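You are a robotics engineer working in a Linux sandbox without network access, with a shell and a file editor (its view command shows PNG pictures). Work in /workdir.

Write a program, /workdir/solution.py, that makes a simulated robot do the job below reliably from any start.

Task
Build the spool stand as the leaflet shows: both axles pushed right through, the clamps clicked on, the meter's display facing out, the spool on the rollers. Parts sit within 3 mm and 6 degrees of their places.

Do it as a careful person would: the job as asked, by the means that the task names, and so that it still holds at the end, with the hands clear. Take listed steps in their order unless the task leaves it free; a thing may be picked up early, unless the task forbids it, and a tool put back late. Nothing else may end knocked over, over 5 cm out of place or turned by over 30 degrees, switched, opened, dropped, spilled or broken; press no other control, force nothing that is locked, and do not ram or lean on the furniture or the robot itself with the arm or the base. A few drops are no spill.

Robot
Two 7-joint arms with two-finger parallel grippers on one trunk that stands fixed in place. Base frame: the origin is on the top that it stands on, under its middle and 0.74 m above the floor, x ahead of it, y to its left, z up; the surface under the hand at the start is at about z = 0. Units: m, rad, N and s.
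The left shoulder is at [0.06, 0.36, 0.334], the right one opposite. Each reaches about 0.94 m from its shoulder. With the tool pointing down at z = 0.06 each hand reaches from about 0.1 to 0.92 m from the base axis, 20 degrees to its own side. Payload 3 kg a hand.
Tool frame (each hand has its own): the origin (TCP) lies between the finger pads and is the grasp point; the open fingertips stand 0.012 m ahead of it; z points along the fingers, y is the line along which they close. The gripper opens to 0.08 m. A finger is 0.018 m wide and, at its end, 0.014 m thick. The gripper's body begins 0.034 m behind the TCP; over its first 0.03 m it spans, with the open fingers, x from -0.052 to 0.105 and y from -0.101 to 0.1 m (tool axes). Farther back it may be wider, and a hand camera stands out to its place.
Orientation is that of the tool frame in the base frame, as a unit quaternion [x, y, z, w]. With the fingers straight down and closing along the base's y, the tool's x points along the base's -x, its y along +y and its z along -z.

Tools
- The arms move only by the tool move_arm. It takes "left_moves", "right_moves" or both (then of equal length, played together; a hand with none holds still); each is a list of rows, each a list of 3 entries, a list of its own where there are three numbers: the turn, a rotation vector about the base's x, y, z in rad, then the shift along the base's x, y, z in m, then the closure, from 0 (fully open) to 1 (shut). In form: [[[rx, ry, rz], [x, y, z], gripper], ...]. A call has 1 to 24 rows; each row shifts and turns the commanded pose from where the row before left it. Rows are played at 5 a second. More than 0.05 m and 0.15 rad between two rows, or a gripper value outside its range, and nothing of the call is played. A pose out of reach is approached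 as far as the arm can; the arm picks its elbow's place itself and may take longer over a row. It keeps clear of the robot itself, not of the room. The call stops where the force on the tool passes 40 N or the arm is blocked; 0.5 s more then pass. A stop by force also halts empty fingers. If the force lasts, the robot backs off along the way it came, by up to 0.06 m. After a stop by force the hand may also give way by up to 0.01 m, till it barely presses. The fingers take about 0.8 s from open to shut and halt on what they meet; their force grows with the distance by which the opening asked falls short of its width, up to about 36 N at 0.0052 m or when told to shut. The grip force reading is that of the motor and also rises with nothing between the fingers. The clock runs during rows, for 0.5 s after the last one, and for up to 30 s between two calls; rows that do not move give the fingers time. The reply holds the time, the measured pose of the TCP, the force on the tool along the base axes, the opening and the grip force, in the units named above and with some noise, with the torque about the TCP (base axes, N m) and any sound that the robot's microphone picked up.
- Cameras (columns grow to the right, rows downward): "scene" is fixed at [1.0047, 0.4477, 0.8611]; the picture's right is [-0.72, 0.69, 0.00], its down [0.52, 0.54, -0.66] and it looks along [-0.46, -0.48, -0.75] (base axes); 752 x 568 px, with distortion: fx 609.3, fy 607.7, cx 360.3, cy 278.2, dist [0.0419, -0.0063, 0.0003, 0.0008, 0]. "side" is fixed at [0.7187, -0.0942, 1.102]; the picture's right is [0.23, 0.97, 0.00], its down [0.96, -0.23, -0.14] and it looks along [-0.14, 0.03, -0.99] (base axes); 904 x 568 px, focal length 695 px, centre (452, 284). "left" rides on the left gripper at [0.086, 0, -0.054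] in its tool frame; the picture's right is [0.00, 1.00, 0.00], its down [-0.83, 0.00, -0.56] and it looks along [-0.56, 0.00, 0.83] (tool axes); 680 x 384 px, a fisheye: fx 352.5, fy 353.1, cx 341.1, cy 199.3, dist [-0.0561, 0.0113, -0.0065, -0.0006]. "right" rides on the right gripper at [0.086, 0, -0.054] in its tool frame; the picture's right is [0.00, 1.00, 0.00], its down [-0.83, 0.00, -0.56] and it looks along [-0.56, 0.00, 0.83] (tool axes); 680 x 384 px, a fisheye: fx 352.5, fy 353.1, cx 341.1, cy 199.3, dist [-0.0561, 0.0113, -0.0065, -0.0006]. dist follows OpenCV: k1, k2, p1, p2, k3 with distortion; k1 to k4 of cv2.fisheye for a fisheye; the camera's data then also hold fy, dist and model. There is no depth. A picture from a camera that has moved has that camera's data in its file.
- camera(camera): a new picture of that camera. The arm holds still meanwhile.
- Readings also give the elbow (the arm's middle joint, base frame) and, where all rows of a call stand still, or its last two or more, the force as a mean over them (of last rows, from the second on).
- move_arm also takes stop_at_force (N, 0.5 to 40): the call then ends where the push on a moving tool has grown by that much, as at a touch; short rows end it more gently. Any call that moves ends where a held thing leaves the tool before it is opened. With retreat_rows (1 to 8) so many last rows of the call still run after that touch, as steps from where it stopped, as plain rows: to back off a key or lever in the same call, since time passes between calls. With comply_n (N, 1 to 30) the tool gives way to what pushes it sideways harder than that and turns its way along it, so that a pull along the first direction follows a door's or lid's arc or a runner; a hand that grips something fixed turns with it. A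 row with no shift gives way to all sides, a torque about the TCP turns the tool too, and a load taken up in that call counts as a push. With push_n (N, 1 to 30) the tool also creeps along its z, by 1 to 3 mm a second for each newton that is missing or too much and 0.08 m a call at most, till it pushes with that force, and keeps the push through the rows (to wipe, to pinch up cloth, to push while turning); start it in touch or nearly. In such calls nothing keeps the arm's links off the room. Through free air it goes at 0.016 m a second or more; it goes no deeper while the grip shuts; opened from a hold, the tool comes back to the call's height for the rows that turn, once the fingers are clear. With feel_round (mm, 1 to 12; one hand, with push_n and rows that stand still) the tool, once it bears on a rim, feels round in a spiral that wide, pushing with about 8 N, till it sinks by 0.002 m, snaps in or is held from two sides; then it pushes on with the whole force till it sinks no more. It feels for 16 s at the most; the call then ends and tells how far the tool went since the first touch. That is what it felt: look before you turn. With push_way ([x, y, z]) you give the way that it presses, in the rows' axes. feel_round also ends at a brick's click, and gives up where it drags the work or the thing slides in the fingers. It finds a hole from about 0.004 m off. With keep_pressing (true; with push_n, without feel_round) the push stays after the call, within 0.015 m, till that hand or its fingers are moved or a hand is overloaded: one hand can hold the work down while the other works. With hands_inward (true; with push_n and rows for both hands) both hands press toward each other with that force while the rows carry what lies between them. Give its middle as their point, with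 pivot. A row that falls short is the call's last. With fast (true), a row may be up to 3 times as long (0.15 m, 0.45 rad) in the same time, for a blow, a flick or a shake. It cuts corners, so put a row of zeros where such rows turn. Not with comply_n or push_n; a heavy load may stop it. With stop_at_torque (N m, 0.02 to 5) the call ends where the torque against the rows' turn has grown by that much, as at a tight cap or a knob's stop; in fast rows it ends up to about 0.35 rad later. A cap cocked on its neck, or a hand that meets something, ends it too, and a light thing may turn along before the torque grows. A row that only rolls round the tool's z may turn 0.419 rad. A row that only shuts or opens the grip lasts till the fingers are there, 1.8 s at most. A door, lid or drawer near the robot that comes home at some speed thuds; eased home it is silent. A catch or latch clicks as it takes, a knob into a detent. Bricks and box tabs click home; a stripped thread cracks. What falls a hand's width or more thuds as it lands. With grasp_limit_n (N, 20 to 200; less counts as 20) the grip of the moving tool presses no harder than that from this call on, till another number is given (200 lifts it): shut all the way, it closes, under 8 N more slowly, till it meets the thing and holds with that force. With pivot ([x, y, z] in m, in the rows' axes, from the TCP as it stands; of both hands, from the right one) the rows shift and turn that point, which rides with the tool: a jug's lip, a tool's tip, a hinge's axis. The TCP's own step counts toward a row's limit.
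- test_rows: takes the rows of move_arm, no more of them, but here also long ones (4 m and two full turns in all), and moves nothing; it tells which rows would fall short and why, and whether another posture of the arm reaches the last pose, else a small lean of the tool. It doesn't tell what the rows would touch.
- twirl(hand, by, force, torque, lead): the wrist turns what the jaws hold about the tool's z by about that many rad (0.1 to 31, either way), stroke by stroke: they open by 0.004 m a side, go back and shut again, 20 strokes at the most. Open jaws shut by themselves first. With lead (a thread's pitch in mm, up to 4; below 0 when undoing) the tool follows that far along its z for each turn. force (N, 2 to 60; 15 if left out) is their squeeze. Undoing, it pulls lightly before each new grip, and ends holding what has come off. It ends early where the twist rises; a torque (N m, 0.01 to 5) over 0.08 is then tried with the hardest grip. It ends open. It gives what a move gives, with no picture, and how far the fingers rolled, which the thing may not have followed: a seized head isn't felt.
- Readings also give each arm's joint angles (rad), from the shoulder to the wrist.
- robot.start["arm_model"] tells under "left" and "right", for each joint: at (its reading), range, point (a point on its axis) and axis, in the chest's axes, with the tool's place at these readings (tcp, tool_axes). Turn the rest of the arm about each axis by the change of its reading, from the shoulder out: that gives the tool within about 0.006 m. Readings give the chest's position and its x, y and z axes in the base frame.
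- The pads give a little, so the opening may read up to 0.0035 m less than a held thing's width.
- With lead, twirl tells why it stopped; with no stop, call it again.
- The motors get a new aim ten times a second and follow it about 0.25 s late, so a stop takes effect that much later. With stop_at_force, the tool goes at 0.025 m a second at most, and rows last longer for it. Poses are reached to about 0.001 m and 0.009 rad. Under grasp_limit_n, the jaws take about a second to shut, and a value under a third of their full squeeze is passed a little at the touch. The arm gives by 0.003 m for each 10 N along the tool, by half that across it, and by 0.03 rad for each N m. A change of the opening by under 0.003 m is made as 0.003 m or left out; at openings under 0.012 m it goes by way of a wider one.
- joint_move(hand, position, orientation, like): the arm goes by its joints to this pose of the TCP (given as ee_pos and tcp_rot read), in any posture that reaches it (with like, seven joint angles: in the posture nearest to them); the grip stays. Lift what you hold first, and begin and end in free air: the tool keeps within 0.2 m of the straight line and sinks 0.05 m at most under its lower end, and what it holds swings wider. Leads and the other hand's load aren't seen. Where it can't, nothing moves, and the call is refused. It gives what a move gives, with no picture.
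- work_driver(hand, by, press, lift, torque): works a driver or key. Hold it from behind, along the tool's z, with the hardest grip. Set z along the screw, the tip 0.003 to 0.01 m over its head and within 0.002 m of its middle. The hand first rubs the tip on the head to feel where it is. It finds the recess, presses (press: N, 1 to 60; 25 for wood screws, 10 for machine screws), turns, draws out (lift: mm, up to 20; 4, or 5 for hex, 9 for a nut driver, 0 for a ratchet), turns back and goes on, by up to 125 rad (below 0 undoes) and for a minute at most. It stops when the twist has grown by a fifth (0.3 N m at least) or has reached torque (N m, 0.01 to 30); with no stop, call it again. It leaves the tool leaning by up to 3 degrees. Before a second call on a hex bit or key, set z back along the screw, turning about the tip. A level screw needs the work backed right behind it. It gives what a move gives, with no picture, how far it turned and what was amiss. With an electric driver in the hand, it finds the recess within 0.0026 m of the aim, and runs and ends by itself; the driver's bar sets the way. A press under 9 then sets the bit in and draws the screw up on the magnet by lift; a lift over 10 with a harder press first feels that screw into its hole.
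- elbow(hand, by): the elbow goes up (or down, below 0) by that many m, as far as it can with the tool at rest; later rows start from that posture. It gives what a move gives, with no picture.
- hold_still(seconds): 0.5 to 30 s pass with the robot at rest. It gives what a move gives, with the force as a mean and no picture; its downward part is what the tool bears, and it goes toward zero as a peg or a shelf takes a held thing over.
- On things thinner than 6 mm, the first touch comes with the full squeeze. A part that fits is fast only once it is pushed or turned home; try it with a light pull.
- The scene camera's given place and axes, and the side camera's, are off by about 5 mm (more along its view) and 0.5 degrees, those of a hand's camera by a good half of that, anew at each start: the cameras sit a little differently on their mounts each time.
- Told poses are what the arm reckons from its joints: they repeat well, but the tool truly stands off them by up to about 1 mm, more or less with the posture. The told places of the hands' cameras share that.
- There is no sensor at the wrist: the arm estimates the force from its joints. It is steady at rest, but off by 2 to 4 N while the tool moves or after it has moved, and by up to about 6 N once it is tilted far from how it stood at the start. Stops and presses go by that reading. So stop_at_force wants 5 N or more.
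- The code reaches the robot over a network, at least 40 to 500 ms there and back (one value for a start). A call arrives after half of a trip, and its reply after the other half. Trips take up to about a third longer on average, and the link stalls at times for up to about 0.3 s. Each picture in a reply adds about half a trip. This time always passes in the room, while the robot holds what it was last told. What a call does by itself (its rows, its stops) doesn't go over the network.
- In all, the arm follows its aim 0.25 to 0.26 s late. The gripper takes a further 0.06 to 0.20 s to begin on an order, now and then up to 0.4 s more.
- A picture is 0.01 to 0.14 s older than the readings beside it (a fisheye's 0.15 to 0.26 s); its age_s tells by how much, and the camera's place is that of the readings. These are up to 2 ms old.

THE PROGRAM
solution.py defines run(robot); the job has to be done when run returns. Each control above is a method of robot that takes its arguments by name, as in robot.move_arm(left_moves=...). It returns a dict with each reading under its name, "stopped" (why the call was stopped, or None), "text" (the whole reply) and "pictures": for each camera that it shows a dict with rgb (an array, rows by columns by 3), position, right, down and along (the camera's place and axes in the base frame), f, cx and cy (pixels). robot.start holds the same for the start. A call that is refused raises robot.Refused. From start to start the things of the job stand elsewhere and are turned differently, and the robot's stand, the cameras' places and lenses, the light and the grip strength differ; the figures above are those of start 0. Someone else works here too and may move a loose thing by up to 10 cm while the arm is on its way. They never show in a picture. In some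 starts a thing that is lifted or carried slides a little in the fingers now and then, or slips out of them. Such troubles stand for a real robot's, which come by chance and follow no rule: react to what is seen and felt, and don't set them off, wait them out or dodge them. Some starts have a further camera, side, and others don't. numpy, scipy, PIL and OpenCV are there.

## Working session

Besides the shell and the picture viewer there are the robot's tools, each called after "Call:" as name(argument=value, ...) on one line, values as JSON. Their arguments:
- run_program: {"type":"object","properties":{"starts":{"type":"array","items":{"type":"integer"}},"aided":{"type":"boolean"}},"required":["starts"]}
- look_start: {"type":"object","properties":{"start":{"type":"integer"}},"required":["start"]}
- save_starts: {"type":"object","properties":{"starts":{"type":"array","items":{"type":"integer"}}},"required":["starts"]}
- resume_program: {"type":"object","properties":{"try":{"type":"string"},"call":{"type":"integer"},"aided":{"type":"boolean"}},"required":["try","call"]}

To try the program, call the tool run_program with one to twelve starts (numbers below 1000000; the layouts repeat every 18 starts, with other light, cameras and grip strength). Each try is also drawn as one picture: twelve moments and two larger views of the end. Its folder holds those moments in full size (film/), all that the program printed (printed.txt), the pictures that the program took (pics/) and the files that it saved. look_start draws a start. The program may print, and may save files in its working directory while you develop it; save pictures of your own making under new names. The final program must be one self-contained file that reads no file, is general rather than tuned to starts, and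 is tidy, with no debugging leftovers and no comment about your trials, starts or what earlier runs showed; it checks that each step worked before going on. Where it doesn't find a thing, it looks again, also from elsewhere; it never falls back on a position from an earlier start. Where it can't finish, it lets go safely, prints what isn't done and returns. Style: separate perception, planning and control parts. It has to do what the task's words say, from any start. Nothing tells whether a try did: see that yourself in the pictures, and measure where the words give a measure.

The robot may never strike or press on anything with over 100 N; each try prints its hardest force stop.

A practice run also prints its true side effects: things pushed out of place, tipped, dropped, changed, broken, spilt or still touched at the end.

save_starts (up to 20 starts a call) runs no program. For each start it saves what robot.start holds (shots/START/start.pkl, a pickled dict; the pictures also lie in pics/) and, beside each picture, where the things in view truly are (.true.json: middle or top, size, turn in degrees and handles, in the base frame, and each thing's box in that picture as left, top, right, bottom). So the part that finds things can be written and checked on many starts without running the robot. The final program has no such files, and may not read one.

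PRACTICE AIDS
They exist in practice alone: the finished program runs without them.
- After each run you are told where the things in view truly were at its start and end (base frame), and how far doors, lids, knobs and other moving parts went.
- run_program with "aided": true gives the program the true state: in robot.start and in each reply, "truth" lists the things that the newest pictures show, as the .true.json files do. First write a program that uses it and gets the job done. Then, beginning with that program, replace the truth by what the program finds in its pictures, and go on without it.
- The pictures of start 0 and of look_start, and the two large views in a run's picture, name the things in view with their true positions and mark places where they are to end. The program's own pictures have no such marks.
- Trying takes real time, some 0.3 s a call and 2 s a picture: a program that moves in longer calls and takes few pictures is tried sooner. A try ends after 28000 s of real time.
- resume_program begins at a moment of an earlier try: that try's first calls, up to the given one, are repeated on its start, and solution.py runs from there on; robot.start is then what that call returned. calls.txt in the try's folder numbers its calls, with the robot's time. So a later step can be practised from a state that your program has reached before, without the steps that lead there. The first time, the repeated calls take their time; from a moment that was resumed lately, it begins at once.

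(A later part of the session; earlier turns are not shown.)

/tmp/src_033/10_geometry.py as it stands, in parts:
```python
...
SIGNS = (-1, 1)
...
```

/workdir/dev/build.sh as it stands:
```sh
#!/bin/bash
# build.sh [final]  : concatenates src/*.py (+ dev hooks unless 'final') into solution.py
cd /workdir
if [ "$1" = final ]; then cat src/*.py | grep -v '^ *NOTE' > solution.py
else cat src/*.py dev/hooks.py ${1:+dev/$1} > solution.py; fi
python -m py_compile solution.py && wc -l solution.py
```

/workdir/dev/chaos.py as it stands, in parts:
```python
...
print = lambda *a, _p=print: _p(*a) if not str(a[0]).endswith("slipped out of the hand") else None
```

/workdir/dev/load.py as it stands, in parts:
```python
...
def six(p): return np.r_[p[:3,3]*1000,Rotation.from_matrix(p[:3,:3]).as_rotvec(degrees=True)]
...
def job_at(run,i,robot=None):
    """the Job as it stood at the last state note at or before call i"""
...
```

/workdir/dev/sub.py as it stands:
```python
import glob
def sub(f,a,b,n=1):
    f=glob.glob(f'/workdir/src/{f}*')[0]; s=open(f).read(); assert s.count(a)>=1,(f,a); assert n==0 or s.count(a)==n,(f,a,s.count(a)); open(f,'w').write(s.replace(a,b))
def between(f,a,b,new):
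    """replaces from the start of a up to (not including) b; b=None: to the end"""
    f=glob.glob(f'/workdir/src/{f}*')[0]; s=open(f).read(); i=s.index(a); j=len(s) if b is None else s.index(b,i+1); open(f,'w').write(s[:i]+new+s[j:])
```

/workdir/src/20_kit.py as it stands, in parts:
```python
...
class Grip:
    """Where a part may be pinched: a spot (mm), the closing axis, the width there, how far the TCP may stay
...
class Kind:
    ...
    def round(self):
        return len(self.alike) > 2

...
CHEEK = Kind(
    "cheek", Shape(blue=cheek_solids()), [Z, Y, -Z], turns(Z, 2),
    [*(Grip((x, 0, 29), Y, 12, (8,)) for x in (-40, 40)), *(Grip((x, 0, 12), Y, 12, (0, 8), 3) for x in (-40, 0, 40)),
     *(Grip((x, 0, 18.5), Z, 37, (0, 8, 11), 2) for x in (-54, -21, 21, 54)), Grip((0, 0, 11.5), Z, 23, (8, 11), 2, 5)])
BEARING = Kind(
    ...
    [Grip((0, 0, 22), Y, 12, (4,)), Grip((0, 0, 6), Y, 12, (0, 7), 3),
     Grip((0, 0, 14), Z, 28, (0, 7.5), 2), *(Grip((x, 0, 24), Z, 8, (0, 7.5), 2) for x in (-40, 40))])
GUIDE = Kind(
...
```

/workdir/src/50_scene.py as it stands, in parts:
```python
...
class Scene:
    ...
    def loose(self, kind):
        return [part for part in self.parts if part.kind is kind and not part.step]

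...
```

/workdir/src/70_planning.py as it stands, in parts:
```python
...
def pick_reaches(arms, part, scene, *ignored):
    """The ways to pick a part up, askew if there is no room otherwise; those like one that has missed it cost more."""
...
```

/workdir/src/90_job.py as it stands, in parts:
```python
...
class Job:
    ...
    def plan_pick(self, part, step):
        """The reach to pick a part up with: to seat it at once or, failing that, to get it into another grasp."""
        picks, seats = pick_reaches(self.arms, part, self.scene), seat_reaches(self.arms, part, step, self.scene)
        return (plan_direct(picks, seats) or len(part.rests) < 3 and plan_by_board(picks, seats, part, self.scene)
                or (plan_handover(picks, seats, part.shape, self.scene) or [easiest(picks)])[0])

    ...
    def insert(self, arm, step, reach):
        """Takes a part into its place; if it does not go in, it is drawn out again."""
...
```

```bash
cd /workdir && cat src/50_scene.py
```

```text
# ---------------------------------------------------------------------------------------------
# Perception: what is where
# ---------------------------------------------------------------------------------------------

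# How far a held part may have slid (mm across and along the fingers) and swung (degrees), and how much better it
# must then fit the picture.
SLIDES = [(1, 1, 0.3, 0.0), (1.2, 1.5, 1.5, 0.04), (1, 7, 0.5, 0.08), (2, 5, 4, 0.11), (9, 9, 18, 0.2)]


NOTE = lambda *a: None
def find_mount(shots):
    """How a hand's camera sits off its told place, from pictures of its open jaws and the tool's poses."""
    pictures = [Picture(data) for data, _ in shots]
    for picture, (_, tool) in zip(pictures, shots):
        picture.pose = invert(tool) @ picture.pose
    pads, _ = fit_edges(Body(PADS, np.eye(4)), pictures, [Body(BETWEEN_PADS, np.eye(4))], (2.5, 2.5, 2.5, .1, .1, .1))
    return invert(pictures[0].pose) @ invert(pads) @ pictures[0].pose


@dataclass(eq=False)
class Part(Body):
    kind: Kind
    step: Step = None
    held: bool = False
    display_seen: bool = False
    missed: tuple = ()
    rests: tuple = ()

    @property
    def oriented(self):
        """Whether it is known which way round the part is."""
        return self.display_seen or self.kind is not METER


def levelled(kind, pose, within, rests=None):
    """The pose set level if it is close to a way of lying on level ground, else None."""
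    ups = [pose[:3, :3] @ alike @ unit(rest) for alike in kind.alike for rest in rests or kind.rests]
    tilt = swing(highest((up[2], up) for up in ups), Z)
    return moved(pose, rotation=tilt, about=carry(pose, kind.shape.middle)) if np.linalg.norm(tilt) < within else None


def nearest_alike(kind, pose, wanted):
    """Of the poses in which a part looks and fits as in a given one, the one turned least from `wanted`."""
    return highest((np.trace(wanted[:3, :3].T @ pose[:3, :3] @ alike), pose @ make_pose(rotation=alike))
                   for alike in kind.alike)


def askew(kind, pose, wanted):
    """The rotation vector by which a part is turned from a pose; a round part's turn about its axis doesn't count."""
    pose = nearest_alike(kind, pose, wanted)
    return swing(wanted[:3, 1], pose[:3, 1]) if kind.round else turn_between(wanted, pose)


def squared(kind, pose, board):
    """A pose in which a round part's free turn about its axis is set by the board's axes."""
    axis = pose[:3, 1]
    across = unit(np.cross(axis, board[:3, 1] if abs(axis[2]) > 0.7 else Z))
    return make_pose(pose[:3, 3], np.column_stack([across, axis, np.cross(across, axis)])) if kind.round else pose


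def brightness(body, picture, others):
    """The median brightness of as much of a body as a picture shows."""
    pixels = picture.project(body.wire[picture.shows(body.wire, others)])
    return np.median(sample(picture.rgb, pixels[None])) if len(pixels) else np.nan


def display_contrast(pose, picture, others):
    """How much brighter a picture shows the meter's display than the frame round it; 0 if it shows too little."""
    face = np.roll(flat_grid(np.arange(-23, 24), np.arange(1, 32), 6.9), 1, -1).reshape(-1, 3) * MM
    lit = (np.abs(face - DISPLAY[1]) < DISPLAY[2]).all(1)
    face = carry(pose, face)
    shown = picture.shows(face, others)
    if pose[:3, 0] @ unit(picture.eye - face.mean(0)) < 0.25 or min((shown & lit).sum(), (shown & ~lit).sum()) < 100:
        return 0.0
    light = np.log(sample(picture.rgb, picture.project(face[None]))[0, :, 1] + 5)
    return float(light[shown & lit].mean() - light[shown & ~lit].mean())


def orient_meter(meter, picture, others):
    """Turns the meter's pose the way round in which a picture shows its display, if it does."""
    middle = METER.shape.middle * (0, 1, 1)
    poses = [meter.pose @ make_pose(middle - flip @ middle, flip) for flip in both_ends(turns(X, 2))]
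    contrasts = [display_contrast(pose, picture, others) for pose in poses]
    NOTE("display", meter, meter.pose, max(contrasts), contrasts)
    if max(contrasts) > 0.3:
        meter.pose, meter.display_seen = poses[np.argmax(contrasts)], True
    elif meter.pose[2, 0] > 0.8:
        meter.pose = poses[1]


class Scene:
    """The bench and the parts on it, as the pictures have shown them."""

    def __init__(self, pictures):
        self.board = find_board(pictures)
        self.leaflet = []
        self.parts = []
        self.lost = []
        self.refuted = []

    @property
    def cradles(self):
        return [Body(shape, self.board @ make_pose(place[:3, 3] * (1, 1, 0))) for _, shape, place in CRADLES]

    @property
    def base(self):
        return next((part for part in self.parts if part.kind is BASE), None)

    @property
    def seated(self):
        return [part for part in self.parts if part.step]

    def loose(self, kind):
        return [part for part in self.parts if part.kind is kind and not part.step]

    def missing(self, kind):
        """How many parts of a kind have not been found."""
        return (kind is BASE) + sum(step.kind is kind for step in STEPS) - sum(part.kind is kind for part in self.parts)

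    def bodies(self, *without):
        fixtures = [Body(LABEL, self.board), Body(WALL, self.board), Body(TRUNK, np.eye(4)), *self.cradles]
        return [body for body in (*fixtures, *self.leaflet, *self.parts) if body not in without]

    def obstacles(self, *without):
        """What a hand has to keep clear of."""
        held = [part for part in self.parts if part.held]
        return [Body(BOARD, self.board), *self.bodies(*without, *held)]

    def ground(self, point):
        return BOARD_TOP * covers(BOARD, self.board, point)

    def views(self, pictures, part=None):
        """The pictures' evidence about a known part, or about things that are not known yet."""
        for picture in pictures:
            if picture.classes is None:
                picture.classes = classify(picture, self.board)
        return [Evidence(picture, self.bodies(part), part is None) for picture in pictures]

    def quality(self, body, found, views):
        """How sure it is that a body is there, from its colours and the share of its edges found; sure over 0."""
        middle = body.middle
        in_reach = covers(BENCH, self.board, middle) and TRUNK.distance(middle[None])[0] > 0.04 and middle[0] > 0.05
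        colours = standing_out(body, views) if in_reach else -1
        return min(colours - 0.15, found - 0.4) + (colours + found - 1) / 4 - 0.15 * self.refutations(body)

    def refutations(self, body):
        """How often a closer look has not borne out such a body in that place."""
        return sum(body.shape is other.shape and distance(body.pose, other.pose) < 8 * MM for other in self.refuted)

    def unsupported(self, body):
        """By how much a body hangs in the air or sticks in other things."""
        return abs(clearance([body], self.obstacles(), 0.03))

    def matches(self, kind, place, views, tumbled):
        """Bodies of a kind near a place that fit the pictures, each with its quality."""
        poses = tumbled_poses(kind, place) if tumbled else resting_poses(kind, place, self.ground(place), kind.rests)
        for pose in match_colours(kind, poses, views, tumbled):
            if standing_out(Body(kind.shape, pose), views) > -0.1:
                spread = (3, 3, 3, *(4 + 3 * tumbled,) * 3)
                pose, found = self.fit(kind, pose, [view.picture for view in views], self.bodies(), spread)
                body = Body(kind.shape, pose)
                doubt = tumbled and 0.05 + 30 * max(0.0, self.unsupported(body) - 3 * MM)
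                yield self.quality(body, found, views) - doubt, body

    def candidates(self, kind, pictures, count, around=None):
        """Up to `count` poses of things of a kind that are not known yet: lying level, or round a place in any way."""
        views, scored, chosen = self.views(pictures), [], {}
        places = [(place, False) for place in likely_places(kind, views, self.board, 2 * count + 4, around)]
        if around is not None:
            places = places[:3] + [(place, True) for place in likely_places(kind, views, self.board, 2, around, True)]
        for place, tumbled in places:
            sure = [body for body, quality in chosen.items() if quality > 0.35 + 0.2 * tumbled]
            near = [view for view in views if view.picture.shows(place[None], view.known)[0] or tumbled]
            near = sorted(near, key=lambda view: np.linalg.norm(view.picture.eye - place))[:3]
            if len(sure) >= count or not near or any(body.gap_to_points(place[None], 1) < 8 * MM for body in sure):
                continue
            scored += self.matches(kind, place, near, tumbled)
            chosen = {}
            for quality, body in sorted(scored, key=lambda pair: -pair[0]):
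                if quality > 0 and len(chosen) < count and not any(body.overlaps(other) for other in chosen):
                    chosen[body] = quality
        NOTE and [NOTE("found", Part(kind.shape, body.pose, kind), body.pose, quality, around) for body, quality in chosen.items()]
        return [body.pose for body in chosen]

    @staticmethod
    def fit(kind, pose, pictures, others, spread):
        pose, found = fit_edges(Body(kind.shape, pose), pictures, others, spread)
        level = levelled(kind, pose, 6 * DEG)
        if level is not None:
            level, found_level = fit_edges(Body(kind.shape, level), pictures, others, (1, 1, 1, 0.1, 0.1, 1))
            if found_level > found - 0.08:
                return level, found_level
        return pose, found

    def search(self, kind, pictures, around=None):
        """Adds the parts of a kind that are still missing, as far as the pictures show them."""
        poses = self.candidates(kind, pictures, self.missing(kind), around) if self.missing(kind) and pictures else []
        self.parts += [Part(kind.shape, pose, kind) for pose in poses]
        return bool(poses)

    def search_stand(self, pictures):
        """Looks for the base, with all that sits in it, anywhere in the pictures."""
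        stand, solids = [self.base, *self.seated], {}
        for part in stand:
            shift = np.array(part.step.place if part.step else 0) * MM
            for colour, group in part.shape.by_colour.items():
                solids.setdefault(colour, []).extend((axis, centre + shift, half) for axis, centre, half in group)
        self.parts = [part for part in self.parts if part not in stand]
        poses = self.candidates(Kind("stand", Shape(3.0, **solids), [Z], [np.eye(3)]), pictures, 1)
        self.parts += stand
        for pose in poses:
            self.move_stand(pose)
        return bool(poses)

    def search_leaflet(self, pictures):
        self.leaflet = []
        for pose in self.candidates(FIGURE, pictures, 1):
            frame = make_pose(carry(pose, FIGURE.shape.middle))
            pose, _ = fit_edges(Body(SHEET, pose), pictures, self.bodies(), (4, 4, 1, 0.3, 0.3, 4), frame)
            self.leaflet = [Body(LEAFLET, pose)]

    def search_all(self, pictures):
        """Looks for everything that is missing, the most telling things first."""
        self.board, _ = fit_edges(Body(BOARD, self.board), pictures, self.parts, (5, 5, 0.1, 0.01, 0.01, 0.6))
        if not self.leaflet:
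            self.search_leaflet(pictures)
        for kind in KINDS:
            self.search(kind, pictures)

    def forget(self, part):
        self.parts.remove(part)
        self.lost.append(part)

    def cradle_place(self, kind, pose, within):
        """The place in a cradle that a part is within so many mm and twice as many degrees of, or None."""
        for place in (self.board @ place for held, _, place in CRADLES if held is kind):
            if distance(place, pose) < within * MM and np.linalg.norm(askew(kind, pose, place)) < 2 * within * DEG:
                return place
        return None

    def bedded(self, kind, pose, eye):
        """The pose set exactly into a cradle or on the ground, as seen from an eye, if it is close to that."""
        place = self.cradle_place(kind, pose, 9)
        if place is not None:
            poses = [(moved(pose, rotation=-askew(kind, pose, place)), (place - pose)[2, 3])]
        else:
            poses = [(level, max(self.ground(corner) - corner[2] for corner in Body(kind.shape, level).corners))
                     for rest in kind.rests if (level := levelled(kind, pose, 7 * DEG, [rest])) is not None]
        ray = carry(pose, kind.shape.middle) - eye
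        poses = [(-rise, moved(level, rise * ray / ray[2])) for level, rise in poses if -9 * MM < rise < 12 * MM]
        return highest(poses) if poses else None

    def confirm(self, part, pictures, spread):
        """Fits a loose part anew, from the last picture if it lies level; if it doesn't show there, it is forgotten."""
        others = self.bodies(part)
        pose, found = fit_edges(part, pictures, others, (spread,) * 6)
        sunk = min(corner[2] - self.ground(corner) for corner in Body(part.shape, pose).corners) < -3 * MM
        fits = [(found - 0.15 - 0.15 * sunk, (pose, found))]
        for start, share in ((pose, 0.5), (part.pose, 1)):
            if (start := self.bedded(part.kind, start, pictures[-1].eye)) is not None:
                freedom = np.array([1, 1, 0, 0, 0, 1]) * spread * share + (0, 0, 0.2, 0.05, 0.05, 0)
                fit = fit_edges(Body(part.shape, start), pictures[-1:], others, freedom)
                fits.append((fit[1], fit))
        pose, found = highest(fits)
        colours = agreement(Body(part.shape, pose), self.views(pictures[-1:], part))
        NOTE("confirm", part, pose, found, (colours, pose is not fits[0][1][0]))
        if found < (0.45 if self.refutations(part) else 0.57) or colours < 0.15:
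            self.forget(part)
            self.refuted.append(part)
            raise Trouble(f"the {part.kind.name} is not where it was")
        part.pose, place = pose, self.cradle_place(part.kind, pose, 4)
        if place is not None:
            self.board = moved(self.board, (pose - place)[:3, 3] * (1, 1, 0))

    def seat(self, step):
        """The pose in which a step's part is to end."""
        place = np.array(step.place) * MM
        seat = self.base.pose @ make_pose(place)
        cheeks = [nearest_alike(CHEEK, part.pose, seat) @ make_pose(place - np.array(part.step.place) * MM)
                  for part in self.seated if part.kind is CHEEK and part.step.place[1] * place[1] >= 0]
        if cheeks and any(step.follows):
            shift = np.mean([carry(invert(seat), cheek[:3, 3]) for cheek in cheeks], axis=0) * step.follows
            seat = moved(seat @ make_pose(shift), rotation=turn_between(seat, cheeks[0]) * Z * (len(cheeks) == 1))
        return seat

    def misfit(self, part, step):
        """How far a part is from its seat: in mm along the way that it goes in and across that, and in degrees."""
        seat = self.base.pose @ make_pose(np.array(step.place) * MM)
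        offset = carry(invert(seat), part.pose[:3, 3]) / MM
        turned = np.linalg.norm(askew(part.kind, part.pose, seat)) / DEG
        return -offset @ step.way, np.linalg.norm(np.cross(offset, step.way)), turned

    def way_out(self, part):
        """The shift that frees a loose part: upward, but an axle whose tip is in the stand is drawn out."""
        for seat in (self.seat(step) for step in STEPS if step.kind is part.kind is AXLE):
            x, y, z = carry(invert(seat) @ part.pose, AXLE.shape.low * Y) / MM
            if np.hypot(x, z) < 7 and -60 < y < 44:
                return seat[:3, 1] * (50 - y) * MM
        return 0.02 * Z

    def move_stand(self, pose):
        before, self.base.pose = self.base.pose, levelled(BASE, pose, np.pi)
        for part in self.seated:
            part.pose = self.base.pose @ invert(before) @ part.pose

    def follow_stand(self, pictures):
        """Fits the base anew, and the cheeks within their play; tells whether the pictures show it there."""
        base = self.base
        pose, found = fit_edges(base, pictures, self.bodies(base), (3, 3, 1.5, 0.2, 0.2, 2))
        NOTE("stand", base, pose, found, 0)
        if found < 0.5:
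            return False
        self.move_stand(pose)
        for cheek in (part for part in self.seated if part.kind is CHEEK):
            seat = self.seat(cheek.step)
            pose, found = fit_edges(Body(cheek.shape, seat), pictures, self.bodies(cheek), (.7, .7, .1, .1, .1, .5))
            NOTE("cheek", cheek, pose, found, invert(seat) @ pose)
            cheek.pose = pose if found > 0.4 else cheek.pose
        return True

    def put(self, part, step):
        part.step, part.pose = step, nearest_alike(part.kind, self.seat(step), part.pose)
        self.parts = [other for other in self.parts if other is not part] + [part]

    def in_place(self, part, step, leeway=0.0):
        """Whether a part is in a step's place, give or take so many mm more than a picture can tell."""
        along, across, turned = self.misfit(part, step)
        NOTE("misfit", part, part.pose, 0, (along, across, turned))
        return (abs(along + step.beyond / 2) < 4 + leeway and across < 4 + leeway / 3
                and turned < 4 + 0.07 / part.shape.radius and part.oriented)

    def fit_load(self, part, picture, tool):
        """Fits a held part anew; that it has slid or swung between the pads is believed only on clear evidence."""
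        views = self.views([picture], part)
        for _ in range(2):
            fits, before = [], part.corners
            for across, along, swung, doubt in SLIDES:
                pose, found = fit_edges(part, [picture], self.bodies(part), (across, 0.4, along, 0.3, swung, 0.5), tool)
                body = Body(part.shape, pose)
                colours, stuck = agreement(body, views), body.gap([self.base], MM) < -2 * MM
                NOTE("load", part, pose, found, colours)
                found = np.clip(found, 0 if doubt else 0.4, 1.05 - doubt)
                fits.append((found + colours / 2 - doubt * (1 + 2 * stuck), pose))
            NOTE("held", part, highest(fits), int(np.argmax([f[0] for f in fits])), part.pose)
            part.pose = highest(fits)
            if np.linalg.norm(part.corners - before, axis=1).max() < 4 * MM:
                break

    def fit_seated(self, part, step, picture):
        """Whether a picture shows a part in its place: the meter with its display out, a roller darker than the base."""
        others = self.bodies(part)
        part.pose = nearest_alike(part.kind, self.seat(step), part.pose)
        part.pose, found = fit_edges(part, [picture], others, (1.5, 1.5, 2, 1.5, 1.5, 1.5))
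        part.display_seen = part.kind is METER and display_contrast(part.pose, picture, others) > 0.3
        colours = agreement(part, self.views([picture], part))
        NOTE("seated", part, part.pose, found, (colours, part.display_seen))
        if part.kind is ROLLER and brightness(part, picture, others) > 0.6 * brightness(self.base, picture, self.seated):
            return False
        return colours > 0 and found + colours > 1.2 and self.in_place(part, step)
```

```bash
cd /workdir && export OMP_NUM_THREADS=1 && cp -r src /tmp/src_036 && python - <<'E'
import sys; sys.path.insert(0,'dev')
from sub import *
sub('20',"""     *(Grip((x, 0, 18.5), Z, 37, (0, 8, 11), 2) for x in (-54, -21, 21, 54)), Grip((0, 0, 11.5), Z, 23, (8, 11), 2, 5)])""",
"""     *(Grip((x, 0, 18.5), Z, 37, (0, 8, 11), 2) for x in (-54, -21, 21, 54)), Grip((0, 0, 11.5), Z, 23, (8, 11), 2, 5),
     *(Grip((s * 36.35, 0, 34.5), X, 47.3, (4, 8), 4, 5) for s in SIGNS)])""")
sub('20',"""     Grip((0, 0, 14), Z, 28, (0, 7.5), 2), *(Grip((x, 0, 24), Z, 8, (0, 7.5), 2) for x in (-40, 40))])""",
"""     Grip((0, 0, 14), Z, 28, (0, 7.5), 2), *(Grip((x, 0, 24), Z, 8, (0, 7.5), 2) for x in (-40, 40)),
     Grip((0, 0, 1), X, 24, (7.5,), 4), Grip((0, 0, 9), X, 54, (7.5,), 4)])""")
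E
cat > /tmp/a.py <<'E'
import sys; sys.path.insert(0,'/workdir/dev')
from load import *
job,step=job_at('036_start87',282); s=job.scene; part=s.loose(CHEEK)[0]
t=time.time(); rs=pick_reaches(job.arms,part,s)
ok=sorted([(r.grasp.cost+r.cost+r.tightness,r) for r in rs if np.isfinite(r.tightness)],key=lambda p:p[0])
for c,r in ok[:8]: print(round(c,1),r.arm.side,r.grasp.grip.spot,r.grasp.grip.width,r.tightness,round(r.site.twist,2),six(r.tool))
r=job.plan_pick(part,step); print(r and (r.arm.side,r.grasp.grip.spot,r.tightness),time.time()-t)
E
python /tmp/a.py; time python dev/t_pick.py 25 cheek clamp roller guide
```

```text
6.4 left (36.35, 0, 34.5) 47.3 1.5 0.0 [ 538.76 -148.68   22.58 -126.34 -126.42   -0.93]
6.6 right (36.35, 0, 34.5) 47.3 1.5 0.0 [ 538.76 -148.68   22.58 -126.89  126.81    1.99]
7.5 right (36.35, 0, 34.5) 47.3 1.5 0.0 [ 538.76 -148.68   22.58 -126.34 -126.42   -0.93]
9.8 left (36.35, 0, 34.5) 47.3 1.5 0.0 [ 538.76 -148.68   22.58 -126.89  126.81    1.99]
10.0 left (36.35, 0, 34.5) 47.3 5.0 0.0 [ 538.75 -150.74   22.26 -118.35 -118.29  -16.47]
10.3 right (36.35, 0, 34.5) 47.3 5.0 0.0 [ 538.75 -150.74   22.26 -118.7   118.76   17.53]
10.3 right (36.35, 0, 34.5) 47.3 5.0 0.0 [ 538.75 -150.74   22.26 -118.35 -118.29  -16.47]
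13.7 left (36.35, 0, 34.5) 47.3 5.0 0.0 [ 538.75 -150.74   22.26 -118.7   118.76   17.53]
('left', (36.35, 0, 34.5), 1.5) 7.922302961349487
cheek (0.0, 0.0, 1.0) none 0 tight 0 of 25 []
cheek (0.0, 1.0, 0.0) none 0 tight 1 of 25 []
cheek (-0.0, -0.0, -1.0) none 0 tight 0 of 25 []
clamp (0.0, 0.0, 1.0) none 0 tight 0 of 25 []
clamp (0.0, 1.0, 0.0) none 1 tight 5 of 25 [[486, -98]]
clamp (-0.0, -0.0, -1.0) none 0 tight 0 of 25 []
roller (0.0, 0.0, 1.0) none 3 tight 1 of 25 [[457, -109], [461, -93], [457, -109]]
roller (0.0, 1.0, 0.0) none 4 tight 0 of 25 [[439, -105], [436, -103], [448, -85], [433, -105]]
guide (0.0, 0.0, 1.0) none 0 tight 0 of 25 []
guide (1.0, 0.0, 0.0) none 1 tight 6 of 25 [[466, -84]]
guide (0.0, 1.0, 0.1) none 1 tight 0 of 25 [[383, -31]]
real	3m11.563s
user	3m9.967s
sys	0m1.026s
```

```bash
cd /workdir && dev/build.sh chaos.py
```

```text
2294 solution.py
```

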